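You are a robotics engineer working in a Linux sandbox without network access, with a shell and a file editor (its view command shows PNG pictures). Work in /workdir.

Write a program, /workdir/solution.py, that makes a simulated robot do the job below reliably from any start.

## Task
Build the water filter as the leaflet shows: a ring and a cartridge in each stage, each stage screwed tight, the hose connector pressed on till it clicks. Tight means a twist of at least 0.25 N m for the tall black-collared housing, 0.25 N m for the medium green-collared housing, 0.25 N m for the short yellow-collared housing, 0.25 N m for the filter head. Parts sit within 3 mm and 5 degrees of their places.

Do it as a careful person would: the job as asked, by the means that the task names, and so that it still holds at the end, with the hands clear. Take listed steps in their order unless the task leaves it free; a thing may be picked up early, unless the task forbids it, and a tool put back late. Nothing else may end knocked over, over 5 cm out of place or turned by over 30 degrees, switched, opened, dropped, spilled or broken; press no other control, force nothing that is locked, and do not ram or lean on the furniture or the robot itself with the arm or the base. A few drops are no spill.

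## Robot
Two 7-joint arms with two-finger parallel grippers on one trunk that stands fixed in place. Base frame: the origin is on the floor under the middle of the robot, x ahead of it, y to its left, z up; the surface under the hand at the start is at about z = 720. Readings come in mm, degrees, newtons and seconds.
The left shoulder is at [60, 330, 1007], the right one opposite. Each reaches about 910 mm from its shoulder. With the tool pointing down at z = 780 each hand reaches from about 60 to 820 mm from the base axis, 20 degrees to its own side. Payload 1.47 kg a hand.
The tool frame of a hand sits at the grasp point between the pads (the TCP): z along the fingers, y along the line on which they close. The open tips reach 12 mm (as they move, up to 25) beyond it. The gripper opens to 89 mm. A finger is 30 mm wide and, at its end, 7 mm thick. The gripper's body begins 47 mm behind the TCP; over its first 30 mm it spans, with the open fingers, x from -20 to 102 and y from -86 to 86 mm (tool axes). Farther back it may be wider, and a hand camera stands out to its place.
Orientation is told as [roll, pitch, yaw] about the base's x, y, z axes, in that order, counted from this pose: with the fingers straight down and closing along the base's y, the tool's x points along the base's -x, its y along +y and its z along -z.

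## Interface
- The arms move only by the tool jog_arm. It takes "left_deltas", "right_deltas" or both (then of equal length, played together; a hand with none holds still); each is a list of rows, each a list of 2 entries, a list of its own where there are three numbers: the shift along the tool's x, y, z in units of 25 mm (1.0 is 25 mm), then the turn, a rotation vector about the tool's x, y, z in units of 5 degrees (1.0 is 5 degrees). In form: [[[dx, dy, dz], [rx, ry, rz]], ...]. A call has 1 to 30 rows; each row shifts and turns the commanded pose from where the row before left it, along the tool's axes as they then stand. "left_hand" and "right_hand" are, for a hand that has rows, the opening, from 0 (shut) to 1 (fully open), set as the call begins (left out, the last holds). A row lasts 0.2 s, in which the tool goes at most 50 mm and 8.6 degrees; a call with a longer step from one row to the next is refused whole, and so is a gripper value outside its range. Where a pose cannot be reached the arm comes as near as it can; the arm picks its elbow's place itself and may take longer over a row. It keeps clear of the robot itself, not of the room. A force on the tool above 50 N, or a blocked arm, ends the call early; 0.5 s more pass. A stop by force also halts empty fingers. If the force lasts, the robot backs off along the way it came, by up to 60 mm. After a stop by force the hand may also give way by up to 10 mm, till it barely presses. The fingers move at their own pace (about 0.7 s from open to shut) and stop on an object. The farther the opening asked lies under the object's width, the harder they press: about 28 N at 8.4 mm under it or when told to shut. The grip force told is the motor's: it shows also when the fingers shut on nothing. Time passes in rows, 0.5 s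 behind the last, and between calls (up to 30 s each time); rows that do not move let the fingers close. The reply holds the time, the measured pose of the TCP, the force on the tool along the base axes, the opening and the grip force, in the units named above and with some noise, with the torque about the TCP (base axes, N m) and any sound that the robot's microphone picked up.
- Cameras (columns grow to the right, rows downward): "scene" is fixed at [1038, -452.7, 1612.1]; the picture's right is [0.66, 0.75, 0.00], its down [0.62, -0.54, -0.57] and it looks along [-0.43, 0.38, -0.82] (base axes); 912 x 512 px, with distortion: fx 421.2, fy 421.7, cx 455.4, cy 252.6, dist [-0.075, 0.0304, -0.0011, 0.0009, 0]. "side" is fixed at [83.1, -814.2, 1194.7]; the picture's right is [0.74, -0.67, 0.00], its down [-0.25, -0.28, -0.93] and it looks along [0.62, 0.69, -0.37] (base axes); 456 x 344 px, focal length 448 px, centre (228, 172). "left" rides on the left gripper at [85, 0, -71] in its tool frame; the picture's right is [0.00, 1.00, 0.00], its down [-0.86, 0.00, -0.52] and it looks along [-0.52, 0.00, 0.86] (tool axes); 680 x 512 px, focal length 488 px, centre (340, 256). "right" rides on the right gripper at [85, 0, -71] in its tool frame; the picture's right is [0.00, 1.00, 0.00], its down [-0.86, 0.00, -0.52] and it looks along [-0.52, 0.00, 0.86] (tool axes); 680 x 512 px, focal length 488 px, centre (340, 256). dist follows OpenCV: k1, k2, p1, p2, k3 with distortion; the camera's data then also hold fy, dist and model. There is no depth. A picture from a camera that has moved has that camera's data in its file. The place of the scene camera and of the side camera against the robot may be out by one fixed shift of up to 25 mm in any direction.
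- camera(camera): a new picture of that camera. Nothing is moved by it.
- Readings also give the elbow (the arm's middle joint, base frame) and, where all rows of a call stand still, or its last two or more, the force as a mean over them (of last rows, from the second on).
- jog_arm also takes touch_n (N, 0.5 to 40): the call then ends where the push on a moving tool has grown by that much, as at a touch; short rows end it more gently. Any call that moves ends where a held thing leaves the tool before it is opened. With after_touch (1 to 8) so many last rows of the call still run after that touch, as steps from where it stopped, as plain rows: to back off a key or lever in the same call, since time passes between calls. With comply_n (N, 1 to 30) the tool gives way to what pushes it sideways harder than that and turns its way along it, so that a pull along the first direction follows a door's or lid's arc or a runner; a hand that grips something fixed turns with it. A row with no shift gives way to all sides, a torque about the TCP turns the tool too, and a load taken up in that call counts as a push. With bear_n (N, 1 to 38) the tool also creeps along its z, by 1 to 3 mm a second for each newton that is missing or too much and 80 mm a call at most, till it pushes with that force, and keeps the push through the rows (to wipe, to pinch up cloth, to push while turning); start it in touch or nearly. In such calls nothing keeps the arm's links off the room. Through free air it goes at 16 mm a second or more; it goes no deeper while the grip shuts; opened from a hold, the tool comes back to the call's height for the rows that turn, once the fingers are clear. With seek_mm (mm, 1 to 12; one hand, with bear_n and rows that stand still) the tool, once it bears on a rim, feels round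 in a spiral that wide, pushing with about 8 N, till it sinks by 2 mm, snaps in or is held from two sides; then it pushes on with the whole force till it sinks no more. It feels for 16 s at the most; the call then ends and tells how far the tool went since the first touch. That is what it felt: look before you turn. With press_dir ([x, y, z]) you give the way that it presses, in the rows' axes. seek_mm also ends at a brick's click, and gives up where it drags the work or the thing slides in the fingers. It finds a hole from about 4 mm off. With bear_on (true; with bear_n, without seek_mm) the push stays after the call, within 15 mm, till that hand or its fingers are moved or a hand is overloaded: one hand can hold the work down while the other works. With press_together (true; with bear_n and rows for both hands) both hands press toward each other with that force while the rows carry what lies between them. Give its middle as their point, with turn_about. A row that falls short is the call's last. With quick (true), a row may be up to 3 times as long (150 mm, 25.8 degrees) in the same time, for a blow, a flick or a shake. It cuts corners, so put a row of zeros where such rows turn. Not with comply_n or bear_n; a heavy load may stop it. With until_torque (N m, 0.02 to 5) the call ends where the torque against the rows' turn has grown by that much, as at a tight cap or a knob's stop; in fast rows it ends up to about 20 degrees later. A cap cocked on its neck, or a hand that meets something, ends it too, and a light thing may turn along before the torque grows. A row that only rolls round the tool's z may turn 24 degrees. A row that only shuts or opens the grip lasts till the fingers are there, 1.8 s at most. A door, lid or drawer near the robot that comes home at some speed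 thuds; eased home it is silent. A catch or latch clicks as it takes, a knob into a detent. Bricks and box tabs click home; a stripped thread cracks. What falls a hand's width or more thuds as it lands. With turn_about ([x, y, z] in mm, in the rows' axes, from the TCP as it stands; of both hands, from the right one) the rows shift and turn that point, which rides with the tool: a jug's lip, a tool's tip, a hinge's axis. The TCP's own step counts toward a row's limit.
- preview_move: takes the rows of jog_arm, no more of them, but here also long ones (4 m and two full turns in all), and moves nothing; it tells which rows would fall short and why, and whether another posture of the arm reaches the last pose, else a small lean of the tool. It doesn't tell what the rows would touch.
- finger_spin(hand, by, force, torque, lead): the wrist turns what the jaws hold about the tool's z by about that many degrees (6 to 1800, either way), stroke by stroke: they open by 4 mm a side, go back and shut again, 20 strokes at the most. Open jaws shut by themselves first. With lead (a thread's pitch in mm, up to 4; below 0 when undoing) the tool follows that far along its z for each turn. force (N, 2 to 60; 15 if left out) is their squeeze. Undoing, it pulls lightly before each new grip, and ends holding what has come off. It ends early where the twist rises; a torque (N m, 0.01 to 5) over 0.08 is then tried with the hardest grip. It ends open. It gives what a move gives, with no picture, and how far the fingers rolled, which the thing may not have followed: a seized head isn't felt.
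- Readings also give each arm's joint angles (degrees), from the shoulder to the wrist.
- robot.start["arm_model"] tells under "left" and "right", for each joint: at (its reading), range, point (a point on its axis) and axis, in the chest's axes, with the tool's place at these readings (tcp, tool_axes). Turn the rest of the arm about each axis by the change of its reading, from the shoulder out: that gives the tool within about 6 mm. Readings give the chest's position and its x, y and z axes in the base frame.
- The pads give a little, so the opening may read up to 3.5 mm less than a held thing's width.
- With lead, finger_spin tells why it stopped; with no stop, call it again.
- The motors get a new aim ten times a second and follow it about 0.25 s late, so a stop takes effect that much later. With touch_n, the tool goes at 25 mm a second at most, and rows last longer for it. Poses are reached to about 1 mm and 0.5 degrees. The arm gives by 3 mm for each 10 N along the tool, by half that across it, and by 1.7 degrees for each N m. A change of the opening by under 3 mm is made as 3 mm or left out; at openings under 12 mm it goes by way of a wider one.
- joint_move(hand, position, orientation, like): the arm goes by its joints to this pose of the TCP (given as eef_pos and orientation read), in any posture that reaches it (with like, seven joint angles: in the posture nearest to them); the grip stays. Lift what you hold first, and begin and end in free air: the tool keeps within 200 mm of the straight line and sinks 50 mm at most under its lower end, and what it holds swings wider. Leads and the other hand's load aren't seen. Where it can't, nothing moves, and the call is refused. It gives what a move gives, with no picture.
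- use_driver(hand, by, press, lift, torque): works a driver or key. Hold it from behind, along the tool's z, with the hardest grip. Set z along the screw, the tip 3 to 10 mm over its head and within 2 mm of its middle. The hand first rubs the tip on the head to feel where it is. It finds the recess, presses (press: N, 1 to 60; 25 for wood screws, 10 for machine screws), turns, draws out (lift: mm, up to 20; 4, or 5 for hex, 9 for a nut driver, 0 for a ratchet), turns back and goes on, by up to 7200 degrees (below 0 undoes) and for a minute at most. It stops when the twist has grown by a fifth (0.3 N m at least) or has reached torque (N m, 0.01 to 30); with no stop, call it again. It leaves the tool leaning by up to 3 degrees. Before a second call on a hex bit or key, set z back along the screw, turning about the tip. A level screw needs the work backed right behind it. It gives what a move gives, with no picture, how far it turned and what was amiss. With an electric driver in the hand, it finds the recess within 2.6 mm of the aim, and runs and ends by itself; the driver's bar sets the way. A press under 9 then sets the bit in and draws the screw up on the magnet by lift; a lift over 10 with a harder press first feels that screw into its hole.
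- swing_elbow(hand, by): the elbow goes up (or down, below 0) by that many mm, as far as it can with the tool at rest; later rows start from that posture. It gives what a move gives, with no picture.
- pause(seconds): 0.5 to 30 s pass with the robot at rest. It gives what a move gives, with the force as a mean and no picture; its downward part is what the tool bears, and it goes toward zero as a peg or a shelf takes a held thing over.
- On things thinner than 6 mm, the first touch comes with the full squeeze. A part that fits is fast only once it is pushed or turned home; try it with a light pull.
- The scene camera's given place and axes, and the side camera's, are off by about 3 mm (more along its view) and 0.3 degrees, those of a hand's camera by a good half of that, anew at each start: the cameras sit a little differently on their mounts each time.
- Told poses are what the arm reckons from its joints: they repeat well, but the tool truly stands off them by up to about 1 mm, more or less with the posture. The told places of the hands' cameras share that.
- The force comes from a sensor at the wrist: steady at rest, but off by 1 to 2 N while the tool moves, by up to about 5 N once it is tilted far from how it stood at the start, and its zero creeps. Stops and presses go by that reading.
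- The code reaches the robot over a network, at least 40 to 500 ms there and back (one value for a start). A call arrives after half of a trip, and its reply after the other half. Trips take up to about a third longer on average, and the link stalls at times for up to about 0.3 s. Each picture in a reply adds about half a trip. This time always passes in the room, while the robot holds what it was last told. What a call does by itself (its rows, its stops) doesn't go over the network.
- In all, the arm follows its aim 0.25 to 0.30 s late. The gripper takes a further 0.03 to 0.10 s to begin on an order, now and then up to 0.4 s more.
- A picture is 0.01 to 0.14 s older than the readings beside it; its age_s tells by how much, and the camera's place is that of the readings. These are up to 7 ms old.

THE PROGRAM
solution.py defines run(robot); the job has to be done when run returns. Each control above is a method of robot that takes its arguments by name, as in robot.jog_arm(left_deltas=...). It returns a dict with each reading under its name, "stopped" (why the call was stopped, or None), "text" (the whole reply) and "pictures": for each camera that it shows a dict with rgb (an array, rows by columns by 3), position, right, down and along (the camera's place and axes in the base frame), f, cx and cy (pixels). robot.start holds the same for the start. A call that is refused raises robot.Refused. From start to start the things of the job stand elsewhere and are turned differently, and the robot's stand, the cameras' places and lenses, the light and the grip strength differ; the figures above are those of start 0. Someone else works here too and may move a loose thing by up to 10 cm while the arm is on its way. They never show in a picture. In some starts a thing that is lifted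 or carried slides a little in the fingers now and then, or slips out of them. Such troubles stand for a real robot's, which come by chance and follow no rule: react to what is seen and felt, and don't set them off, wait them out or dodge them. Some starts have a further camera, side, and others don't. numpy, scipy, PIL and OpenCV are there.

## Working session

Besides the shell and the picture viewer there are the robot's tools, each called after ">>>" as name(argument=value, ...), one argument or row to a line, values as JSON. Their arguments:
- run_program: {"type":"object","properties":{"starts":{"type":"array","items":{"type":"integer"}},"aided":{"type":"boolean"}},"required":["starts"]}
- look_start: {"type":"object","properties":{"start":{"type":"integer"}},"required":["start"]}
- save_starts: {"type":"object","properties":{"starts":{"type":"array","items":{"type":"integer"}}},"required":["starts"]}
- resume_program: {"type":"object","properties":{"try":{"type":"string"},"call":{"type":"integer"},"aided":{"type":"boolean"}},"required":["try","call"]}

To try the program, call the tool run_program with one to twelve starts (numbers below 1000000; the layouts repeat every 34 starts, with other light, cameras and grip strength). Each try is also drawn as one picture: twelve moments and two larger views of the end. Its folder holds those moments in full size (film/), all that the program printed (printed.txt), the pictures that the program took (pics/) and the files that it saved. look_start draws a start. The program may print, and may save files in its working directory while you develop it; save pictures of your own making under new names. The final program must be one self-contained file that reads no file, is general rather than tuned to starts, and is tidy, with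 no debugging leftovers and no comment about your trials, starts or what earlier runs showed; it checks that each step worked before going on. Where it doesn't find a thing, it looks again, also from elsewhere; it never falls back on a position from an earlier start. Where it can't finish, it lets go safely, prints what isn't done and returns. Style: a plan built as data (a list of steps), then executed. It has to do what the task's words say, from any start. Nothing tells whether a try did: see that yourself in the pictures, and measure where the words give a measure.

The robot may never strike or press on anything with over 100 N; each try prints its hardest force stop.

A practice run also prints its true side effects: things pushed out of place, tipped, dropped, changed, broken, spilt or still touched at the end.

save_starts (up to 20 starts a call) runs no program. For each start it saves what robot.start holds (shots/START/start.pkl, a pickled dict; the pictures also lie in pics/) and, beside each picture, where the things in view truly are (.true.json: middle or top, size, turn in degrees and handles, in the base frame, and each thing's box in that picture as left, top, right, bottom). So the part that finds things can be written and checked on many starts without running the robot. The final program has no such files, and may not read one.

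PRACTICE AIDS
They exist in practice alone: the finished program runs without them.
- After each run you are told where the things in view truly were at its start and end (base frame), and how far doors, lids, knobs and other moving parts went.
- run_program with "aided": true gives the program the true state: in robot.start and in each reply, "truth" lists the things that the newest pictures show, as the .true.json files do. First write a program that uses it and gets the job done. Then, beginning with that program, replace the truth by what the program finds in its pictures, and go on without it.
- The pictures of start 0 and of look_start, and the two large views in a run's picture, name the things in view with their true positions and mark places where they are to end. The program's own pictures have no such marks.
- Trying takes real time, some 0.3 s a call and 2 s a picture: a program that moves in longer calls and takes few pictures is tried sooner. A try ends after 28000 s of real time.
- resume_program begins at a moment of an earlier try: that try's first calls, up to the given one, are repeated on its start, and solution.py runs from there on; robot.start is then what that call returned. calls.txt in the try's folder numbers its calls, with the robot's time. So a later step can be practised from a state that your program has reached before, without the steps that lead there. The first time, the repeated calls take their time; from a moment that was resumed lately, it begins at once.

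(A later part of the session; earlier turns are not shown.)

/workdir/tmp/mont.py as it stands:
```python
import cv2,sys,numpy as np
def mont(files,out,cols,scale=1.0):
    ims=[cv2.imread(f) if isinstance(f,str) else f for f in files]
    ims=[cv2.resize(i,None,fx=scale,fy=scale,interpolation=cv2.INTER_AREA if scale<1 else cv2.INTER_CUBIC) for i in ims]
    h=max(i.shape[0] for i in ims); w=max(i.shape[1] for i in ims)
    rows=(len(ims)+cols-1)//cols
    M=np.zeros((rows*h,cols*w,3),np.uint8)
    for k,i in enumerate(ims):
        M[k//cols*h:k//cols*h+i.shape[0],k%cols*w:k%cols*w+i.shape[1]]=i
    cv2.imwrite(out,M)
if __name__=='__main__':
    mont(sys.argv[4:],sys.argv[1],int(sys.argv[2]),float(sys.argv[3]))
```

```bash
cd /workdir; cat dev/f_hands.py
```

```text
# ------------------------------------------------- looking, taking, leaving

PARTS_AREA, WHOLE_TABLE = ((470, 900), (-440, 500)), ((260, 950), (-560, 600))
SURVEY_HEIGHT = 1070.0
SURE, ALIGNED = 0.36, 0.42


def around(point, reach):
    return tuple((middle - reach, middle + reach) for middle in point[:2])


class Worker:
    """Finds the parts, takes them up and sets them down, with one arm at a time."""

    def __init__(self, robot):
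        self.link = Link(robot)
        self.arms = Arm(self.link, "left"), Arm(self.link, "right")
        self.room = self.grasp = self.held = None
        self.surveys = 0

    # ---- moving about

    @staticmethod
    def rest_pose(arm):
        pos = np.array([370.0, 400.0 * arm.sign, 1020.0])
        return pos, arm.facing(pos)

    def park(self):
        """Takes the arm to its side, and brings its elbow back up if that has wandered."""
        arm, pose = self.arm, self.rest_pose(self.arm)
        try:
            self.travel(*pose, 8.0)
        except Trouble:
            arm.shift(at_height(arm.pos, max(arm.pos[2], SURVEY_HEIGHT)), arm.rot)
            arm.repose(*pose)
        log("  park", arm.read("joint angles") - arm.chain.posture(*pose))  # DBG
        if np.abs(arm.read("joint angles") - arm.chain.posture(*pose)).max() > 20:
            arm.repose(*pose)

    def use(self, arm):
        """Goes on with this arm, after taking the other one out of its way."""
        if arm is not self.arm:
            self.park()
            self.arm = arm

    def raised(self, pos, rot, floor):
        """The lowest place over pos where the hand and its load are clear of things and of the floor."""
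        cloud = np.vstack(hand_points(round(self.arm.opening)))[::2]
        if self.held:
            cloud = np.vstack([cloud, self.held.outside(bulk(self.held).shape.hull)])
        cloud = cloud @ rot.T + pos
        rise = max(floor + 10 - cloud[:, 2].min(), 0)
        while self.room.gap(cloud + rise * UP) < 12 or self.room.margin(cloud + rise * UP) < 0:
            rise += 6
        return pos + rise * UP

    def travel(self, pos, rot, within=3.0, opening=None, floor=None):
        """Goes to a pose, over whatever stands on the way."""
        arm = self.arm
        poses = [arm.aim] + arm.line(pos, rot, 30.0, 8.0)
        height = 0.0
        if self.room:
            floor = floor or self.room.skyline
            places = [(place, self.raised(place, axes, floor)) for place, axes in poses[1:-1]]
            height = max((high[2] for low, high in places if high[2] > low[2]), default=0.0)

        def climb(place, axes):
            steps = int(np.ceil(max(height - place[2], 0) / 25))
            return [(at_height(place, z), axes) for z in np.linspace(place[2], height, steps + 1)]

        over = [(at_height(place, max(place[2], height)), axes) for place, axes in poses]
        arm.follow(climb(*poses[0])[1:] + over + climb(pos, rot)[::-1], opening)
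        arm.reach(pos, rot, within)

    # ---- looking

    def picture(self):
        arm = self.arm
        reply = self.link.robot.camera(camera=arm.side)
        note(reply, arm)  # DBG
        return Picture(reply["pictures"][arm.side], arm.pos, arm.rot, arm.opening, arm.camera_error)

    def view(self, pos, rot, opening=None):
        self.travel(self.raised(pos, rot, self.room.skyline), rot, 8.0, opening)
        return self.picture()

    def views(self, pos, rot, opening=None):
        """Two pictures of what the fingers would reach in a pose: from aside, then from behind."""
        aside = min((pos + rot @ [0, y, -95] for y in (55, -55)),
                    key=lambda place: length(place - self.arm.chain.shoulder))
        return [self.view(aside, rot, opening), self.view(pos - 70 * rot[:, 2], rot)]

    def survey(self):
        """Looks over the table for all parts that are not built in; each time from other places."""
        rows = [(540.0,), (590.0, 400.0), (500.0, 340.0)][self.surveys and 2 - self.surveys % 2]
        pictures = []
        for arm in sorted(self.arms, key=lambda arm: arm is not self.arm):
            self.use(arm)
            for x, y in product(rows, (0.0, 150.0, 300.0)):
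                pos = np.array([x, 30 + arm.sign * (70 + y), SURVEY_HEIGHT])
                self.travel(pos, arm.facing(pos, 20 * arm.sign), 8.0, FULL_OPENING)
                pictures.append(self.picture())
        stack, shapes = self.room.stack if self.room else [], list(KIT)
        for part in stack:
            shapes.remove(part.shape)
        parts = identify(shapes, pictures, WHOLE_TABLE if self.surveys else PARTS_AREA, stack)
        self.surveys += 1
        log("survey", len(parts), "of", len(shapes), *[brief(p) for p in parts if p.score < 0.5 or p.tilt > 10 or off(p) > 5])  # DBG
        if self.room:
            self.room.loose = parts
        elif len(parts) > len(shapes) / 2:
            self.room = Room(parts)
        else:
            raise Trouble("the parts are not to be seen")

    def find(self, shape):
        """The nearest loose part of a shape."""
        if not self.room or all(part.shape is not shape for part in self.room.loose):
            self.survey()
        parts = [part for part in self.room.loose if part.shape is shape]
        if not parts:
            raise Trouble(f"the {shape.name} is not to be seen")
        return min(parts, key=lambda part: length(part.centre[:2]))

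    def recognise(self, part, pictures, known_as=None):
        """A part as all the pictures show it near its supposed place, or None."""
        others = [other for other in self.room.others(known_as or part)
                  if length(other.centre - part.centre) < 130]
        seen = fit(part, pictures, FREE, 6.0, others)
        if seen.score < 0.6:
            seen = max(seen, fit_leaning(part, pictures, 10.0, others), key=lambda part: part.score)
        scores = [align(seen, [picture], LEVEL, 0.8, others).score for picture in pictures]
        log("  seen", brief(seen), np.round(scores, 2), "moved %.1f" % length(seen.centre - part.centre))  # DBG
        return seen if seen.score > SURE and min(scores) > ALIGNED else None

    def search(self, part):
        """Looks round the place where a part was supposed to be, and notes where it is."""
        pictures = []
        for y in (-50, 50):
            pos = at_height(part.centre, TABLE + 240) + turn(UP, self.arm.outward(part.centre)) @ [-30, y, 0]
            pictures.append(self.view(pos, self.arm.facing(pos, -35), FULL_OPENING))
        found = identify([part.shape], pictures, around(part.centre, 150), self.room.others(part))
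        log("  search", *[brief(p) for p in found])  # DBG
        self.room.update(part, found[0] if found and found[0].score > 0.8 * SURE else None)

    # ---- taking

    @property
    def holding(self):
        return self.held is not None and self.arm.opening > self.grasp.width - 5

    def plan_grasp(self, part):
        """Goes on with an arm that can take the part and returns its grasp; else with the nearer one."""
        arms = sorted(self.arms, key=lambda arm: length(part.centre - arm.chain.shoulder))
        for arm in arms:
            if choice := choose_grasp(self.room, arm, part):
                self.use(arm)
                return choice[0]
        return self.use(arms[0])

    def approach(self, shape):
        """Brings the open fingers just short of a part. Returns the part, the grasp and its axis."""
        for _ in range(4):
            supposed = self.find(shape)
            grasp = self.plan_grasp(supposed)
            part = grasp and self.recognise(supposed, self.views(grasp.pos, grasp.rot, grasp.opening))
            if not part:
                self.search(supposed)
                continue
            self.room.update(supposed, part)
            if not (choice := choose_grasp(self.room, self.arm, part)):
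                continue
            grasp, axis = choice
            log("  grasp", self.arm.side, "top" if grasp.from_above else "side", "cost %.1f lean %.0f w %.0f" % (grasp.cost, angle(grasp.rot[:, 2], -UP), grasp.width), axis)  # DBG
            self.travel(self.raised(grasp.pos - 60 * grasp.rot[:, 2], grasp.rot, TABLE), grasp.rot, opening=grasp.opening)
            self.arm.move(grasp.pos - 28 * grasp.rot[:, 2], grasp.rot, 0.5, step=15.0)
            last = align(part, [self.picture()], LEVEL, 3.0, self.room.others(part))
            log("  last", brief(last), "moved %.1f" % length(last.centre - part.centre))  # DBG
            if last.score > ALIGNED and length(last.centre - part.centre) < 2.5:
                return part, grasp, axis
            self.arm.shift(grasp.pos - 70 * grasp.rot[:, 2])
        raise Trouble(f"the fingers can't be brought to the {shape.name}")

    def take(self, shape):
        """Picks a part up. Returns the axis with which it can be set down."""
        part, grasp, axis = self.approach(shape)
        arm, along = self.arm, grasp.rot[:, 2]
        touched = arm.shift(grasp.pos - 5 * along, step=3.0, touch=4.0)
        touched = touched or arm.shift(grasp.pos + 0.5 * along * (shape is RING), step=1.0, touch=3.0)
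        short = (grasp.pos - arm.pos) @ along
        if short > 2.0:
            raise Trouble(f"the fingers met something on their way to the {shape.name}")
        arm.grip(grasp.width - 10)
        log("  grip w %.1f of %.1f short %.1f touched %d" % (arm.opening, grasp.width, short, touched), arm.read("contact_force"))  # DBG
        if not -4.5 < arm.opening - grasp.width < 2.5:
            arm.grip(grasp.opening)
            raise Trouble(f"the fingers did not close on the {shape.name}")
        self.grasp, self.held = grasp, part.seen_from(arm.pos, arm.rot)
        if shape is not RING:
            self.held = replace(self.held, base=self.held.base * [1, 0, 1], axis=unit(self.held.axis * [1, 0, 1])
                                ) if abs(self.held.axis[1]) < 0.5 else self.held
        self.room.update(part, None)
        arm.shift(arm.aim[0] + 28 * UP, step=7.0)
        self.check_hold(self.picture())
        return axis

    def check_hold(self, picture):
        """Notes how the part sits in the fingers, where it may have slid or swung."""
        shape = self.held.shape
        if not self.holding:
            raise Trouble(f"the {shape.name} has slipped out of the fingers")
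        expected = self.held.moved(picture.pos, picture.rot)
        seen = align(expected, [picture], FREE, 3.0)
        if seen.score < 0.62:
            pads = np.array([0.0, 0.0, 16.0])
            guesses = [self.held.moved(pads - turn([0, 1, 0], lean) @ pads, turn([0, 1, 0], lean))
                       for lean in (0, -12, 12, -25, 25)]
            fits = [align(guess.moved(picture.pos - slide * UP, picture.rot), [picture], FREE, 5.0)
                    for guess, slide in product(guesses, (0, 6))]
            seen = max([seen] + fits, key=lambda part: part.score)
        log("  hold", brief(seen), "exp", brief(expected), "d", picture.rot.T @ (seen.centre - expected.centre), "ang %.1f" % angle(seen.axis, expected.axis))  # DBG
        if seen.score < ALIGNED:
            raise Trouble(f"the {shape.name} is not to be seen in the fingers")
        self.held = seen.seen_from(picture.pos, picture.rot)

    def fetch(self, shape):
        """Takes a part from above, after standing it up in front if it can't be taken so where it is."""
        for _ in range(5):
            if self.holding and self.grasp.from_above:
                return
            axis = self.take(shape)
            if not self.grasp.from_above:
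                self.set_down(axis)
        raise Trouble(f"the {shape.name} could not be stood up")

    # ---- leaving

    def pose_for(self, goal, rot):
        """The tool's pose, with axes near rot, that puts the held part at the goal."""
        if goal.shape is not RING:
            rot = swing(rot @ self.held.axis, goal.axis) @ rot
        return goal.base - rot @ self.held.base, rot

    def lower(self, goal, rot, beyond):
        """Lowers the held part till it touches or is beyond the goal. Returns its height over the goal."""
        arm = self.arm
        pos, rot = self.pose_for(goal, rot)
        if not arm.shift(pos + 12 * UP, rot, step=4.0, touch=4.0):
            arm.reach(pos + 12 * UP, rot, 0.3)
            arm.shift(pos - beyond * UP, rot, step=1.5, touch=5.0)
        log("  lower", arm.pos - pos, "F", arm.force)  # DBG
        if not self.holding:
            raise Trouble(f"the {goal.shape.name} has slipped out of the fingers")
        return arm.pos[2] - pos[2]

    def let_go(self):
        """Opens the fingers and draws them back. The part counts as loose. Returns it."""
        arm = self.arm
        part, self.held = self.held.moved(arm.pos, arm.rot), None
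        self.room.update(None, part)
        arm.grip(self.grasp.opening)
        arm.shift(arm.aim[0] - 45 * arm.rot[:, 2], step=12.0)
        return part

    def set_down(self, axis, spots=None):
        """Sets the held part down on the table with that axis, on one of the spots or in front."""
        arm, room = self.arm, self.room
        part = self.held.moved(arm.pos, arm.rot)
        grasp = replace(self.grasp, pos=arm.pos, rot=arm.rot)
        options = landings(room, arm, part, grasp, axis, spots or room.spots(arm, part.centre)[:24])
        if not options:
            raise Trouble(f"there is no place to set the {part.shape.name} down")
        goal, pos, rot = next((option for option in options[:30] if
                               arm.can_follow(arm.line(option[1] + 70 * UP, option[2], 40.0, 12.0))), options[0])
        log("  set down at", goal.centre, goal.axis, "lean %.0f" % angle(rot[:, 2], -UP))  # DBG
        self.travel(pos + 26 * UP, rot, floor=RIM_TOP if part.shape is FOOT else None)
        self.check_hold(self.picture())
        if self.lower(goal, rot, 14.0) > 6:
            raise Trouble(f"something is in the way of the {part.shape.name}")
        return self.let_go()
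```

```bash
cd /workdir; cat dev/g_plan.py dev/z_dbg.py build.py
```

```text
# ---------------------------------------------------------------- building

TIGHT, TIGHT_ENOUGH = 0.5, 0.38
CLICK_PRESS = 40.0
SPIGOT_FOOT = 28.0


def tower(parts):
    """Parts that stand on one axis, as one part."""
    shape = parts[0].shape
    for part in parts[1:]:
        shape = shape.topped(part.shape, part.base[2] - parts[0].base[2])
    return Part(shape, parts[0].base)


class Builder(Worker):
    """The steps of the leaflet."""

    @property
    def crown(self):
        """The uppermost body of the filter, and the ring and the cartridge on it."""
        stack = self.room.stack
        return stack[max(i for i, part in enumerate(stack) if part.shape not in (RING, *CARTRIDGES)):]

    def seat(self, shape):
        """Where a part belongs on the filter as far as it is built."""
        body = self.crown[0]
        if shape is CONNECTOR:
            return Part(shape, body.at(SPIGOT_FOOT))
        depth = SHOULDER if shape is RING else SOCKET if shape in CARTRIDGES else THREAD_START
        return Part(shape, body.top - depth * UP)

    def track(self, pictures, others=()):
        """Notes where the pictures show the filter. Returns whether they show it."""
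        crown = tower(self.crown)
        seen = align(crown, pictures, LEVEL, 5.0, others)
        log("  track %.2f" % seen.score, (seen.base - crown.base)[:2], brief(replace(self.crown[0], base=seen.base)))  # DBG
        if seen.score > ALIGNED:
            self.room.stack = [part.moved(seen.base - crown.base, np.eye(3)) for part in self.room.stack]
        return seen.score > ALIGNED

    def search_filter(self):
        """Looks from farther off for the filter, when it is not where it stood."""
        whole, pictures = tower(self.room.stack), []
        rot = self.arm.facing(whole.base)
        for y in (-90, 90):
            pictures.append(self.view(whole.top + rot @ [-30, y, -170], rot))
        stance = replace(whole, base=whole.base * UP)
        fits = [fit(guess, pictures, LEVEL, 5.0) for guess in sweep([stance], pictures, around(whole.base, 140), 6)]
        seen = max(fits, key=lambda part: part.score, default=stance)
        log("  search filter %.2f" % seen.score, seen.base)  # DBG
        if seen.score < 0.6 * SURE:
            raise Trouble("the filter is not to be seen")
        self.room.stack = [part.moved(seen.base - whole.base, np.eye(3)) for part in self.room.stack]

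    def hover(self, shape):
        """Carries the held part over its seat, seeing both in one picture. Returns the tool's axes."""
        arm = self.arm
        for _ in range(3):
            top = tower(self.room.stack).top
            rot = arm.facing(top)
            pos, rot = self.pose_for(Part(shape, top + 16 * UP), rot)
            picture = self.view(pos + rot @ [-40, 0, 0], rot)
            self.check_hold(picture)
            if self.track([picture], [self.held.moved(picture.pos, picture.rot)]):
                pos, rot = self.pose_for(self.seat(shape), rot)
                arm.move(at_height(pos, arm.aim[0][2]), rot, 1.5, step=12.0)
                return rot
            self.search_filter()
        raise Trouble("the filter is not to be seen from near by")

    def examine(self, part):
        """Looks at a part just left on the filter. Builds it in if it is seated, else returns it as seen."""
        top = at_height(self.crown[0].base, max(part.top[2], self.crown[0].top[2]))
        pictures = self.views(top, self.arm.facing(top), 60.0)
        seen = self.recognise(self.seat(part.shape), pictures, part) or self.recognise(part, pictures)
        self.track(pictures, [seen or part])
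        seat = self.seat(part.shape)
        log("  seat off", seen and seen.centre - seat.centre)  # DBG
        if seen and length((seen.centre - seat.centre) * [1, 1, 0.8]) < 2.6 and seen.tilt < 4.5:
            self.room.update(part, None)
            self.room.stack.append(seat)
            self.track(pictures)
            return None
        self.room.update(part, seen or part)
        return seen or part

    # ---- the steps

    def set_out(self, shape):
        """Moves the foot to the bare strip in front, where both arms reach it from above."""
        foot = self.find(shape)
        spot = np.array([np.clip(self.room.front - 95, 380, 470), np.clip(foot.base[1], -20, 70), TABLE])
        if length(foot.base - spot) > 40:
            self.take(shape)
            foot = self.set_down(UP, [spot])
        self.room.update(foot, None)
        self.room.stack = [Part(shape, at_height(foot.base, TABLE))]

    def calibrate(self, shape):
        """Learns how each camera sits on its hand, by looking at the foot from all round."""
        for arm in sorted(self.arms, key=lambda arm: arm is not self.arm):
            self.use(arm)
            foot = self.room.stack[0]
            pictures = [self.view(foot.top + height * UP, arm.facing(foot.top, offset), FULL_OPENING)
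                        for offset, height in ((-40, 60), (-110, 140), (175, 60), (105, 140), (35, 60))]
            if not self.track(pictures):
                self.search_filter()
                raise Trouble(f"the {shape.name} has moved")
            arm.camera_error = mount_error(self.room.stack[0], pictures)
            log("  camera", arm.camera_error)  # DBG
            self.track(pictures)

    def lay(self, shape):
        """Drops a ring round the uppermost neck, and pushes it down if it hangs there."""
        self.fetch(shape)
        arm, rot = self.arm, self.hover(shape)
        self.lower(Part(shape, self.crown[0].top + 1.5 * UP), rot, 0.0)
        self.grasp = replace(self.grasp, opening=16.0)
        astray = self.examine(self.let_go())
        for _ in range(2):
            if astray and length((astray.base - self.crown[0].base)[:2]) < 4.5:
                opening = 47.0
                pos = self.seat(shape).top + tip_reach(opening) * UP
                rot = min((downward(bearing(astray.axis) + side) for side in (90, -90)),
                          key=lambda rot: strain(arm, pos, rot))
                self.travel(pos + 22 * UP, rot, 0.5, opening)
                arm.shift(pos, step=1.5, touch=5.0)
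                arm.shift(pos + 60 * UP, step=12.0)
                astray = self.examine(astray)
        if astray:
            raise Trouble("the ring does not lie on its shoulder")

    def put(self, shape):
        """Sets a cartridge into the uppermost socket, or a collar onto the uppermost neck."""
        self.fetch(shape)
        rot = self.hover(shape)
        if self.lower(self.seat(shape), rot, 5.0) > 3.0:
            raise Trouble(f"the {shape.name} caught on the rim")
        if self.examine(self.let_go()):
            raise Trouble(f"the {shape.name} does not sit in its place")

    def tighten(self, press):
        """Turns the gripped part slowly while pressing the filter down. Returns the twist that it takes."""
        arm, twists = self.arm, [0.0]
        free_force, free_twist = arm.force, arm.twist
        arm.grip(0.0)
        while arm.wrist_room(1) > 30 and twists[-1] < 0.12:
            arm.bear(free_force + press * UP)
            stopped = arm.roll(min(arm.wrist_room(1) - 25, 84), 3.0, PITCH, until_torque=0.12)
            arm.bear(free_force + press * UP)
            log("    slow J7 %.1f z %.1f twist %.2f" % (arm.read("joint angles")[6], arm.pos[2], arm.twist - free_twist), arm.force, bool(stopped))  # DBG
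            for count in range(16 if stopped else 0):
                arm.roll(np.clip((TIGHT - twists[-1]) * 6, 1.0, 2.5), 1.0)
                twists.append(arm.twist - free_twist)
                if min(twists[-2:]) > TIGHT - 0.08 or twists[-1] > TIGHT + 0.1 or count > 2 and twists[-1] < 0.12:
                    break
        log("    twists", " ".join("%.2f" % t for t in twists), arm.force, "z %.1f" % arm.pos[2])  # DBG
        arm.bear(free_force)
        return max(map(min, twists, twists[1:] + twists[-1:]))

    def look_down_on(self, part):
        """The uppermost part as it is seen from above."""
        top = part.top
        pictures = self.views(top, self.arm.facing(top), 60.0)
        seen = self.recognise(part, pictures, self.room.stack[-1])
        if not seen or seen.tilt > 5:
            self.search_filter()
            raise Trouble(f"the {part.shape.name} is not where it was")
        return seen

    def screw(self, shape):
        """Screws the uppermost part down, stroke by stroke, and checks that it went all the way."""
        arm, (height, width) = self.arm, shape.hold
        part, travel = self.room.stack[-1], THREAD_END - THREAD_START
        seen = self.look_down_on(part)
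        log("  yaws", yaws())  # DBG
        down = np.clip(part.base[2] - seen.base[2] - 2, 0, travel)
        pos = at_height(seen.top, part.base[2] - down + height + tip_reach(width))
        lowest = part.base[2] - travel + height + tip_reach(width) - 3
        self.travel(pos + 35 * UP, arm.facing(pos), 0.5, width + 9)
        if arm.shift(pos + UP, step=4.0, touch=4.0):
            raise Trouble(f"the fingers met the {shape.name} too early")
        quick, twist = (0 if down > 1 else 3), 0.0
        for _ in range(7):
            arm.roll(8 - arm.wrist_room(-1), 23.0)
            arm.reach(pos, downward(bearing(-arm.rot[:, 0])), 0.4)
            if quick:
                arm.grip(0.0)
                stopped = arm.roll(min(arm.wrist_room(1), 330), 11.8, PITCH, 5.0, until_torque=0.2)
                quick = 0 if stopped else quick - 1
                log("    quick J7 %.1f z %.1f w %.1f twist %.2f" % (arm.read("joint angles")[6], arm.pos[2], arm.opening, arm.twist), arm.force, bool(stopped))  # DBG
            else:
                arm.shift(at_height(pos, lowest), step=1.5, touch=4.0)
                twist = self.tighten(12.0 if shape is HEAD else 20.0)
            if abs(arm.opening - width) > 4:
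                raise Trouble(f"the fingers lost the {shape.name}")
            pos = at_height(pos, arm.pos[2] + 0.5)
            arm.grip(width + 9)
            arm.shift(pos)
            if twist > TIGHT_ENOUGH:
                break
        arm.shift(pos + 45 * UP, step=12.0)
        home = replace(part, base=part.base - travel * UP)
        seen = self.look_down_on(home)
        log("  screwed twist %.2f" % twist, seen.base - home.base, yaws())  # DBG
        if twist < TIGHT_ENOUGH or seen.base[2] - home.base[2] > 3.0:
            raise Trouble(f"the {shape.name} is not screwed down tight")
        self.room.stack[-1] = home

    def press(self, shape):
        """Presses the connector onto the spigot till it clicks."""
        self.fetch(shape)
        arm, rot = self.arm, self.hover(shape)
        free = arm.force
        log("  first touch", self.lower(self.seat(shape), rot, 5.0))  # DBG
        for _ in range(22):
            reply = arm.jog([[[0.0, 0.0, 1 / 25], [0.0, 0.0, 0.0]]] * 2 + [STILL] * 2)
            log("    press", arm.pos - self.pose_for(self.seat(shape), rot)[0], arm.force, extras(reply))  # DBG
            if arm.force[2] - free[2] > CLICK_PRESS:
                break
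        arm.bear(free)
        if self.examine(self.let_go()):
            raise Trouble(f"the {shape.name} does not sit in its place")

    # ---- troubles

    def get_ready(self):
        for arm in self.arms:
            arm.repose(*self.rest_pose(arm))

    def recover(self, keep):
        """Frees the hand after a trouble. With keep, a part held from above stays in it."""
        arm = self.arm
        arm.jog([STILL] * 3)
        if self.holding:
            arm.shift(arm.aim[0] + 25 * UP, step=8.0)
            if not (keep and self.grasp.from_above and self.held.shape is not FOOT):
                self.set_down(UP)
        elif self.held:
            lost, self.held = self.held.moved(arm.pos, arm.rot), None
            arm.shift(arm.aim[0] + 30 * UP, step=12.0)
            self.room.update(None, lost)
            self.search(lost)
        else:
            if arm.read("finger_force") > 5:
                arm.grip(arm.opening + 12)
            arm.shift(arm.aim[0] - 50 * arm.rot[:, 2], step=12.0)


def stage(cartridge, cover):
    return [(Builder.lay, RING), (Builder.put, cartridge), (Builder.put, cover), (Builder.screw, cover)]


PLAN = [
    (Builder.set_out, FOOT),
    (Builder.calibrate, FOOT),
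    *stage(CARBON, TALL),
    *stage(ZEOLITE, MEDIUM),
    *stage(FELT, SHORT),
    *stage(MESH, HEAD),
    (Builder.press, CONNECTOR),
]


def attempt(builder, action, shape):
    """Tries a step a few times. Returns whether it worked."""
    for keep in (True, False, False)[:TRIES]:
        try:
            log("STEP", action.__name__, shape.name)  # DBG
            action(builder, shape)
            return True
        except Trouble as trouble:
            print(f"{action.__name__} {shape.name}: {trouble}")
        try:
            builder.recover(keep)
        except Trouble as trouble:
            print(f"while recovering: {trouble}")
    return False


def run(robot):
    builder = Builder(robot)
    start_log(builder)  # DBG
    builder.get_ready()
    left = list(PLAN)
    while left and attempt(builder, *left[0]):
        left.pop(0)
    builder.park()
    if left:
        print("Not done:", ", ".join(f"{action.__name__} {shape.name}" for action, shape in left))
    else:
        print("The filter is built.")
    end_log()  # DBG


import pickle, time
np.set_printoptions(precision=1, suppress=True, linewidth=200)
DBG = {"truth": [], "pics": [], "lines": []}
NAMES = {'filter foot': FOOT, 'tall black-collared housing': TALL, 'medium green-collared housing': MEDIUM, 'short yellow-collared housing': SHORT, 'filter head': HEAD, 'sealing ring': RING, 'carbon cartridge': CARBON, 'zeolite cartridge': ZEOLITE, 'felt cartridge': FELT, 'mesh cartridge': MESH, 'hose connector': CONNECTOR}
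def start_log(builder):
    DBG["b"] = builder; DBG["n"] = 0
    call = builder.link.call
    def counted(control, **a):
        DBG["n"] += 1
        r = call(control, **a)
        x = extras(r)
        if x and not (a.get("touch_n") or a.get("until_torque")) or "sound" in x or "heard" in x: log("   !", control, x)
        return r
    builder.link.call = counted
def extras(r):
    x = {k: v for k, v in r.items() if k not in ('text', 'pictures', 'truth', 'chest position', 'chest axes', 'time_s') and not k.startswith(('left_', 'right_', 'stopped in')) and 'allow' not in k and v is not None}
    return str(x)[:260] if x else ''
def note(reply, arm):
    DBG["n"] += 1
    DBG["truth"] = reply.get("truth") or []
    p = {k: v for k, v in reply["pictures"][arm.side].items() if k != "rgb"}
    b = DBG["b"]
    pack = lambda q: q and (q.shape.name, q.base, q.axis)
    p.update(n=DBG["n"], side=arm.side, pos=arm.pos, rot=arm.rot, opening=arm.opening, error=arm.camera_error, truth=DBG["truth"], held=pack(b.held),
             loose=[pack(q) for q in b.room.loose] if b.room else [], stack=[pack(q) for q in b.room.stack] if b.room else [])
    DBG["pics"].append(p)
def true_of(part):
    ts = [t for t in DBG["truth"] if NAMES.get(t["name"]) is part.shape]
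    return min(ts, key=lambda t: length(t["centre"] - part.centre)) if ts else None
def off(part):
    t = true_of(part)
    return length(part.centre - t["centre"]) if t else 0
def brief(part):
    t = true_of(part)
    s = "%s %s t%.0f s%.2f" % (part.shape.name[:4], part.centre.round().astype(int), part.tilt, part.score)
    return s + (" err%s T%.0f" % (part.centre - t["centre"], t["tilt"]) if t else "")
def log(*a):
    DBG["lines"].append(" ".join(["%4d %4.0f" % (DBG["n"], DBG["b"].link.readings["time_s"])] + [str(x) for x in a]))
    print(DBG["lines"][-1])
def end_log():
    pickle.dump(DBG["pics"], open("data.pkl", "wb"))
    print(" " * 2500)
def yaws():
    return [(t["name"][:4], t["yaw"]) for t in DBG["truth"] if NAMES.get(t["name"]) in (FOOT, TALL, MEDIUM, SHORT, HEAD) and length((t["centre"] - DBG["b"].room.stack[0].base)[:2]) < 10]
TRIES = 3
import glob,sys
final='final' in sys.argv
src=''.join(open(f).read() for f in sorted(glob.glob('/workdir/dev/[a-g]_*.py')))
if final: src=''.join(l for l in src.splitlines(True) if not l.rstrip().endswith('# DBG'))
else: src+=open('/workdir/dev/z_dbg.py').read()
compile(src,'s','exec'); open('/workdir/solution.py','w').write(src); print(len(src.splitlines()),'lines')
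```

```bash
cd /workdir; cat tmp/ed.py; cat tmp/r.py; for s in 0 8; do echo == $s; grep -n -A70 "STEP press" runs/017_start$s/printed.txt | cut -c1-220 | head -90; done
```

```text
def sub(f,a,b):
    f='/workdir/dev/'+f; s=open(f).read(); assert a in s,(f,a); open(f,'w').write(s.replace(a,b))
def between(f,a,b,new):
    f='/workdir/dev/'+f; s=open(f).read(); i=s.index(a); j=s.index(b,i) if b else len(s); open(f,'w').write(s[:i]+new+s[j:])
"""helpers for runs: P(run,n) -> Picture, parts"""
import sys,glob,pickle,os,cv2,numpy as np
sys.path.insert(0,'/workdir/tmp')
from mont import mont
_src=''.join(open(f).read() for f in sorted(glob.glob('/workdir/dev/[a-g]_*.py')))
exec(compile(''.join(l for l in _src.splitlines(True) if not l.rstrip().endswith('# DBG')),'SRC','exec'),globals())
np.set_printoptions(precision=2,suppress=True,linewidth=200)
SH={s.name:s for s in KIT}
def unpack(q): return q and Part(SH[q[0]],q[1],q[2])
def rundata(run):
    d=glob.glob(f'/workdir/runs/{run}*')[0] if '/' not in run else run
    D=pickle.load(open(d+'/data.pkl','rb'))
    files=sorted(f for f in glob.glob(d+'/pics/*.png') if not os.path.basename(f).startswith('000'))
    files=files[-len(D):] if len(files)>=len(D) else files
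    for p,f in zip(D,files): p['file']=f
    return {p['n']:p for p in D}
def P(p):
    p['rgb']=cv2.imread(p['file'])[:,:,::-1].copy()
    q=Picture(p,p['pos'],p['rot'],p['opening'],p['error'])
    q.held=p['held'] and unpack(p['held']).moved(p['pos'],p['rot']); q.loose=[unpack(x) for x in p['loose']]; q.stack=[unpack(x) for x in p['stack']]; q.truth=p['truth']
    return q
def draw(q,parts=(),s=1.0,box=None):
    im=np.ascontiguousarray(q.data['rgb'][:,:,::-1]); x0=y0=0
    if box is not None:
        c,h=box; u,v=q.project(c).astype(int); x0,y0=int(np.clip(u-h,0,680-2*h)),int(np.clip(v-h,0,512-2*h)); im=im[y0:y0+2*h,x0:x0+2*h]
    im=cv2.resize(im,None,fx=s,fy=s,interpolation=cv2.INTER_CUBIC if s>1 else cv2.INTER_AREA)
    for part,col in zip(parts,[(255,0,255),(0,255,255),(255,255,0)]*9):
        for a,b in q.project(q.outline(part,[o for o in parts if o is not part])[0]): cv2.circle(im,(int((a+.5-x0)*s),int((b+.5-y0)*s)),0 if s<1.5 else 1,col,-1)
    return im
== 0
236: 690 1397 STEP press connector
237- 691 1404   park [-1.4 -0.7  1.1  0.5  0.7  0.3 -0.3]
238- 695 1411   seen conn [ 794 -341  734] t89 s0.63 err[-0.1  0.9  0.2] T90 [0.7 0.7] moved 1.5
239- 695 1411   grasp right side cost 3.1 lean 8 w 46 [-0.7 -0.7  0. ]
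240- 701 1421   last conn [ 794 -341  734] t89 s0.59 err[0.1 1.1 0.2] T90 moved 0.2
241- 704 1428   grip w 45.9 of 46.0 short -0.1 touched 0 [-0.4  0.7  0.4]
242- 706 1431   hold conn [ 793 -341  762] t91 s0.54 err[0.4 2.1 1.2] T90 exp conn [ 793 -342  762] t89 s0.63 err[0.4 1.3 0.9] T90 d [ 0.6  0.6 -0.4] ang 1.9
243- 706 1431   set down at [ 458.4 -274.3  733.7] [-0.3  1.   0. ] lean 8
244- 708 1438   hold conn [ 458 -276  759] t90 s0.57 err[ 1.1  0.4 -0.1] T89 exp conn [ 458 -275  759] t90 s0.54 err[1.4 0.6 0.4] T89 d [-0.3  0.   0.5] ang 0.3
245- 713 1448   lower [-0.6  0.1  0.6] F [-0.6 -0.2  0.3]
246- 719 1459   seen conn [ 457 -274  733] t90 s0.91 err[ 0.4  0.1 -0.6] T90 [0.9 0.8] moved 1.0
247- 719 1459   grasp right side cost 3.4 lean 35 w 25 [0. 0. 1.]
248- 722 1464   last conn [ 457 -274  733] t90 s0.76 err[ 0.2  0.4 -0.6] T90 moved 0.3
249- 725 1471   grip w 27.2 of 25.0 short 0.2 touched 0 [-1.1  2.2  0.2]
250- 727 1473   hold conn [ 457 -273  762] t90 s0.78 err[ 0.   0.9 -0. ] T90 exp conn [ 457 -274  761] t90 s0.91 err[ 0.4 -0.4 -0.5] T90 d [ 0.8  0.  -1.2] ang 0.5
251- 727 1473   set down at [ 423.4 -214.3  743. ] [0. 0. 1.] lean 55
252- 729 1479   hold conn [ 424 -214  769] t0 s0.92 err[0.8 0.6 0.7] T1 exp conn [ 424 -215  769] t0 s0.78 err[0.9 0.4 0.8] T1 d [0.  0.1 0.2] ang 0.2
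253- 734 1489   lower [ 0.7 -0.3  0.9] F [ 0.4 -3.8  0.7]
254- 740 1499   seen conn [ 424 -215  743] t0 s0.81 err[ 0.3 -0.1 -0.3] T0 [0.8 0.8] moved 1.2
255- 740 1499   grasp right top cost 0.0 lean 0 w 14 [0. 0. 1.]
256- 745 1506   last conn [ 424 -215  743] t0 s0.84 err[ 0.5  0.  -0.3] T0 moved 0.1
257- 748 1514   grip w 14.0 of 14.0 short -0.4 touched 0 [-0.5  0.2  0.7]
258- 750 1516   hold conn [ 425 -215  771] t1 s0.66 err[ 0.5  0.5 -0.3] T0 exp conn [ 425 -215  771] t0 s0.81 err[ 0.6  0.4 -0.3] T0 d [0.1 0.  0. ] ang 1.1
259- 752 1520   hold conn [ 449   26 1006] t1 s0.61 err[-0.1  1.5 -0.4] T1 exp conn [ 449   26 1006] t0 s0.66 err[-0.3  1.4 -0.2] T1 d [-0.2  0.1  0.1] ang 0.6
260- 752 1520   track 0.86 [-0.2  1.8] head [408  37 945] t0 s0.00 err[ 0.3  0.4 -2. ] T0
261- 756 1528   lower [ 0.1  0.1 14.2] F [-0.5  0.6  0.3]
262- 756 1528   first touch 14.226886081268503
263- 757 1530     press [ 0.1  0.1 14.2] [-1.2 -0.2  3.6] 
264- 758 1532     press [ 0.1  0.2 13.8] [-1.8 -0.9  6. ] 
265- 759 1533     press [-0.1  0.1 13.2] [-2.2 -1.5  8.1] 
266- 760 1535     press [-0.   0.2 12.7] [-2.6 -2.  10.6] 
267- 761 1536     press [-0.   0.2  8.3] [-1.8 -1.6  6.7] 
268- 762 1538     press [-0.   0.2  8.3] [-2.6 -2.5  9.9] 
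269- 763 1540     press [0.1 0.3 8.1] [-3.4 -3.2 12.7] 
270- 764 1542     press [0.1 0.3 7.8] [-4.2 -4.1 15.8] 
271- 765 1543     press [0.2 0.4 7.5] [-4.6 -4.8 17.4] 
272- 766 1545     press [0.4 0.4 7.1] [-5.3 -5.6 20.4] 
273- 767 1546     press [0.6 0.4 6.8] [-6.1 -6.6 23.5] 
274- 768 1548     press [0.5 0.2 6.4] [-6.9 -7.1 25.3] 
275- 769 1550     press [0.4 0.1 5.9] [-6.4 -6.9 27.3] 
276- 770 1552    ! jog_arm {'heard': 'snap'}
277- 770 1552     press [0.4 0.5 2.4] [-7.4 -7.4 25.5] {'heard': 'snap'}
278- 771 1553     press [0.3 0.6 2.3] [-8.2 -8.3 28.7] 
279- 772 1555     press [0.3 0.6 2.3] [-9.2 -9.3 31.8] 
280- 773 1556     press [0.3 0.6 2.3] [-10.  -10.3  35. ] 
281- 774 1558     press [0.3 0.7 2.3] [-10.7 -11.3  38.2] 
282- 775 1560     press [0.4 0.8 2.3] [-11.7 -12.1  41.2] 
283- 787 1579   seen conn [408  38 977] t1 s0.74 err[-1.1  0.5  0.8] T0 [0.8 0.8] moved 3.9
284- 787 1579   track 0.79 [ 0.4 -0. ] head [409  37 945] t0 s0.00 err[ 0.6  0.3 -2. ] T0
285- 787 1579   seat off [-0.7  0.2  3.8]
286-press connector: the connector does not sit in its place
287: 789 1583 STEP press connector
288- 790 1588   park [ 6.3 -0.2 -5.2  0.1 -2.8  0.1  2.8]
289- 794 1595   seen conn [408  37 977] t1 s0.47 err[-0.6 -0.1  1.3] T0 [0.8 0.8] moved 0.9
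290- 794 1595   grasp left top cost 0.1 lean 0 w 14 [0. 0. 1.]
291- 799 1603   last conn [408  37 977] t1 s0.84 err[-0.7  0.3  1.3] T0 moved 0.4
292- 802 1610   grip w 14.0 of 14.0 short -0.2 touched 0 [0.2 0.  0.6]
293- 803 1612    ! jog_arm {'heard': 'pop'}
294- 804 1612   hold conn [ 409   37 1004] t1 s0.79 err[0.6 0.3 0.2] T1 exp conn [ 409   37 1005] t1 s0.47 err[0.7 0.3 1.4] T1 d [ 0.1 -0.1  1.2] ang 1.5
295- 806 1615   hold conn [ 402   -2 1007] t1 s0.80 err[ 0.5 -0.3  0.4] T1 exp conn [ 401   -2 1007] t0 s0.79 err[ 0.4 -0.2  0.1] T1 d [-0.2  0.2 -0.3] ang 0.5
296- 806 1615   track 0.87 [ 0.  -1.2] head [409  36 945] t0 s0.00 err[ 0.6 -0.8 -2. ] T0
297- 809 1621   lower [ 0.9 -0.3 18.3] F [0.  0.  0.4]
298- 809 1621   first touch 18.337805898706392
299- 810 1623     press [ 1.  -0.4 18.1] [-0.9  0.7  4.1] 
300- 811 1625     press [ 1.1 -0.5 18.1] [-1.8  1.5  7.8] 
301- 812 1626     press [ 1.5 -1.  17.8] [-1.8  1.4  9.1] 
302- 813 1628     press [ 0.6 -0.6 13.8] [-0.9  0.2  6.6] 
303- 814 1630     press [ 0.7 -0.6 13.6] [-2.5  0.5  9.8] 
304- 815 1631     press [ 0.8 -1.1  9.5] [-2.  -0.3  6.8] 
305- 816 1633     press [ 0.8 -1.1  9.3] [-3.1  0.6 10. ] 
306- 817 1635     press [ 1.  -1.3  8.8] [-4.2  1.5 13.3] 
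307- 818 1636     press [ 1.1 -1.4  8.7] [-4.9  2.2 15.4] 
308- 819 1638     press [ 0.9 -1.4  8.5] [-4.7  1.8 17.7] 
309- 820 1640     press [ 1.2 -1.6  8.3] [-5.9  3.1 21.5] 
310- 821 1641     press [ 1.4 -1.6  7.9] [-6.8  3.7 24.7] 
311- 822 1643     press [ 1.4 -2.   7.2] [-7.4  4.1 26.6] 
312- 823 1645     press [ 1.4 -2.1  6.8] [-8.4  5.2 30. ] 
313- 824 1646     press [ 1.4 -2.2  6.7] [-9.2  5.7 32.2] 
314- 825 1648     press [ 1.2 -2.1  6.6] [-10.3   6.5  35.4] 
315- 826 1650     press [ 1.2 -2.2  6.2] [-11.5   7.5  38.9] 
316- 827 1651    ! jog_arm {'stopped': 'stopped in row 3 (left hand): the force on the tool passed its limit at 50 N (the readings are from after the stop); the commanded pose is now the measured one', 'heard': 'snap', '
317- 827 1651     press [ 0.3 -1.1  1.4] [-3.9  2.6  4.1] {'stopped': 'stopped in row 3 (left hand): the force on the tool passed its limit at 50 N (the readings are from after the stop); the commanded pose is now the me
318- 828 1653    ! jog_arm {'stops so far': '1, the hardest at 50 N'}
319- 828 1653     press [ 0.3 -1.1  1.4] [-3.3  2.8  6.4] {'stops so far': '1, the hardest at 50 N'}
320- 829 1654    ! jog_arm {'stops so far': '1, the hardest at 50 N'}
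321- 829 1654     press [ 0.3 -1.1  1.4] [-4.5  3.7  9.9] {'stops so far': '1, the hardest at 50 N'}
322- 830 1656    ! jog_arm {'stops so far': '1, the hardest at 50 N'}
323- 830 1656     press [ 0.3 -1.1  1.4] [-5.6  4.7 13.4] {'stops so far': '1, the hardest at 50 N'}
324- 831 1658    ! jog_arm {'stops so far': '1, the hardest at 50 N'}
325- 831 1658     press [ 0.3 -1.2  1.4] [-6.9  5.6 17. ] {'stops so far': '1, the hardest at 50 N'}
== 8
251: 734 1508 STEP press connector
252- 735 1514   park [ 1.9 -0.3 -1.6  0.3 -0.7  0.2  1.1]
253- 739 1522   seen conn [ 797 -108  739] t76 s0.81 err[-0.1  0.5  0.5] T76 [0.8 0.8] moved 3.7
254- 739 1522   grasp right side cost 3.1 lean 20 w 25 [0. 0. 1.]
255- 744 1529   last conn [ 797 -109  739] t76 s0.76 err[0.4 0.3 0.5] T76 moved 0.5
256- 747 1537   grip w 26.0 of 25.0 short -0.1 touched 0 [-0.6  0.1  0.3]
257- 749 1539   hold conn [ 797 -108  767] t76 s0.83 err[-0.3  0.8  0.3] T76 exp conn [ 797 -108  768] t76 s0.81 err[-0.5  1.   0.7] T76 d [-0.2 -0.1  0.4] ang 1.2
258- 749 1539   set down at [505.6 -98.  743. ] [0. 0. 1.] lean 57
259- 751 1544   hold conn [505 -98 768] t0 s0.76 err[-0.9 -0.   0.1] T1 exp conn [505 -98 768] t0 s0.83 err[-0.8 -0.1  0.4] T1 d [-0.2 -0.   0.3] ang 0.2
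260- 756 1554   lower [0.1 0.8 0.3] F [-0.7 -0.4  0.7]
261- 762 1565   seen conn [506 -97 743] t0 s0.79 err[-0.5  0.1  0.1] T0 [0.8 0.8] moved 0.4
262- 762 1565   grasp right top cost 0.0 lean 0 w 14 [0. 0. 1.]
263- 767 1572   last conn [506 -97 743] t0 s0.82 err[-0.3  0.2  0.1] T0 moved 0.2
264- 770 1580   grip w 13.9 of 14.0 short 0.1 touched 0 [-0.5  0.   0.4]
265- 772 1582   hold conn [506 -97 771] t0 s0.66 err[-0.2  0.2  0.4] T0 exp conn [506 -97 771] t0 s0.79 err[-0.3  0.1  0.4] T0 d [-0.1  0.1 -0.1] ang 0.6
266- 774 1587   hold conn [ 497   58 1006] t1 s0.62 err[-0.   0.6 -0.6] T1 exp conn [ 496   57 1007] t1 s0.66 err[-0.5  0.5  0.1] T1 d [-0.5  0.2  0.7] ang 0.6
267- 774 1587   track 0.83 [-0.1  1.1] head [457  70 945] t0 s0.00 err[ 0.2  0.2 -2. ] T0
268- 780 1599   lower [ 0.   0.1 10.2] F [-0.8  0.3 -5.6]
269- 780 1599   first touch 10.240718660110701
270- 781 1600     press [-0.1 -0.  10.3] [-0.6  0.1 -0.6] 
271- 782 1602     press [-0.3 -0.1 10.2] [0.4 0.8 3. ] 
272- 783 1604     press [-0.2  0.1  9.9] [-1.2 -0.9  5.8] 
273- 784 1606     press [-0.3 -0.   8.7] [-1.6 -1.3  6.4] 
274- 785 1607     press [-0.3 -0.   8.2] [-1.8 -2.   9.4] 
275- 786 1609     press [-0.4  0.1  7.8] [-1.1 -1.5 11.8] 
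276- 787 1610     press [0.  0.4 7.5] [-1.2 -1.9 13.3] 
277- 788 1612     press [0.1 0.4 7.2] [-2.1 -2.6 16.3] 
278- 789 1614     press [0.1 0.4 6.8] [-2.7 -3.5 19.1] 
279- 790 1616     press [0.  0.3 6.4] [-2.9 -3.9 20.7] 
280- 791 1617     press [0.1 0.4 5.9] [-3.5 -4.7 23.9] 
281- 792 1619     press [0.3 0.6 5.7] [-3.9 -5.3 26.3] 
282- 793 1620     press [0.4 0.7 5.5] [-4.4 -5.8 28.4] 
283- 794 1622    ! jog_arm {'heard': 'snap'}
284- 794 1622     press [0.3 0.1 1.9] [-5.1 -6.7 27.2] {'heard': 'snap'}
285- 795 1624     press [0.3 0.1 1.9] [-5.7 -7.5 30.2] 
286- 796 1626     press [0.3 0.2 1.8] [-6.3 -8.5 33.2] 
287- 797 1627     press [0.3 0.2 1.8] [-7.3 -9.6 36.2] 
288- 798 1629     press [0.3 0.2 1.8] [ -7.9 -10.5  39.3] 
289- 799 1631     press [0.4 0.3 1.8] [ -8.6 -11.6  42.3] 
290- 811 1650   seen conn [457  70 976] t1 s0.52 err[-0.2  0.1  0.5] T0 [0.8 0.8] moved 3.5
291- 811 1650   track 0.79 [-0.2 -0.1] head [457  70 945] t0 s0.00 err[-0.   0.2 -2. ] T0
292- 811 1650   seat off [-0.2 -0.1  3.5]
293-press connector: the connector does not sit in its place
294: 813 1655 STEP press connector
295- 814 1660   park [-10.6  -0.1   8.3  -0.8   4.5   0.8  -4.8]
296- 818 1668   seen conn [457  70 976] t0 s0.46 err[0.2 0.1 0.2] T0 [0.7 0.8] moved 0.5
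297- 818 1668   grasp left top cost 0.1 lean 0 w 14 [0. 0. 1.]
298- 823 1675   last conn [457  70 976] t0 s0.68 err[ 0.1 -0.2  0.2] T0 moved 0.4
299- 826 1683   grip w 13.9 of 14.0 short 0.2 touched 0 [ 0.4 -0.2  0.2]
300- 827 1685    ! jog_arm {'heard': 'pop'}
301- 828 1685   hold conn [ 457   69 1003] t1 s0.64 err[ 0.3 -0.8 -0.2] T0 exp conn [ 457   70 1004] t0 s0.46 err[0.  0.5 1.4] T0 d [-1.2 -0.5  1.6] ang 0.9
302- 830 1688   hold conn [ 455   31 1009] t1 s0.73 err[-0.4 -0.6 -0.3] T1 exp conn [ 454   31 1008] t0 s0.64 err[-0.6 -1.4 -1.2] T1 d [ 0.7  0.2 -0.9] ang 0.8
303- 830 1688   track 0.84 [ 0.1 -0.6] head [457  70 945] t0 s0.00 err[ 0.1 -0.4 -2. ] T0
304- 836 1700   lower [-0.  -0.1  8.1] F [ 1.4 -2.5 -0.6]
305- 836 1700   first touch 8.097889156481187
306- 837 1702     press [ 0.1 -0.   8.1] [ 0.5 -2.6  2.9] 
307- 838 1703     press [0.1 0.1 8.1] [-0.6 -1.8  6.2] 
308- 839 1705     press [0.1 0.1 8.1] [-1.7 -1.   9.7] 
309- 840 1706     press [ 0.2 -0.   8. ] [-2.3 -0.4 12.6] 
310- 841 1708     press [ 0.5 -0.   7.8] [-2.6  0.  14.2] 
311- 842 1710     press [ 0.7 -0.4  7.3] [-2.5  1.2 17. ] 
312- 843 1712     press [ 0.9 -0.6  6.7] [-2.6  0.8 20.4] 
313- 844 1713     press [ 1.1 -0.6  6.5] [-3.5  0.2 21.9] 
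314- 845 1715     press [ 1.1 -0.7  5.2] [-4.2  0.4 23.4] 
315- 846 1717     press [ 1.  -0.8  4.8] [-5.5  1.6 26.9] 
316- 847 1718     press [ 1.  -0.8  4.7] [-6.3  2.2 28.8] 
317- 848 1720    ! jog_arm {'heard': 'snap'}
318- 848 1720     press [ 0.3 -0.6  0.8] [-8.6  3.5 26.9] {'heard': 'snap'}
319- 849 1722     press [ 0.3 -0.6  0.7] [-9.6  4.4 29.8] 
320- 850 1723     press [ 0.3 -0.6  0.7] [-10.7   5.2  33.3] 
321- 851 1725     press [ 0.4 -0.6  0.7] [-11.8   6.1  36.5] 
322- 852 1727     press [ 0.4 -0.7  0.7] [-12.9   6.8  39.8] 
323- 853 1728     press [ 0.5 -0.7  0.6] [-14.1   7.6  43.2] 
324- 865 1748   seen conn [457  70 975] t0 s0.40 err[ 0.4 -0.4 -0.6] T0 [0.8 0.8] moved 2.5
325- 865 1748   track 0.82 [ 0.4 -0. ] head [457  70 945] t0 s0.00 err[ 0.5 -0.5 -2. ] T0
326- 865 1748   seat off [-0.1  0.   2.4]
327- 865 1748   track 0.82 [ 0.2 -1.2] conn [458  68 973] t0 s0.00 err[ 0.6 -1.7 -3. ] T0
328- 866 1753   park [-5.6 -0.2  4.5 -0.2  2.1  0.3 -2.4]
329-The filter is built.
330-                                                                                                                                                                                                                        
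```

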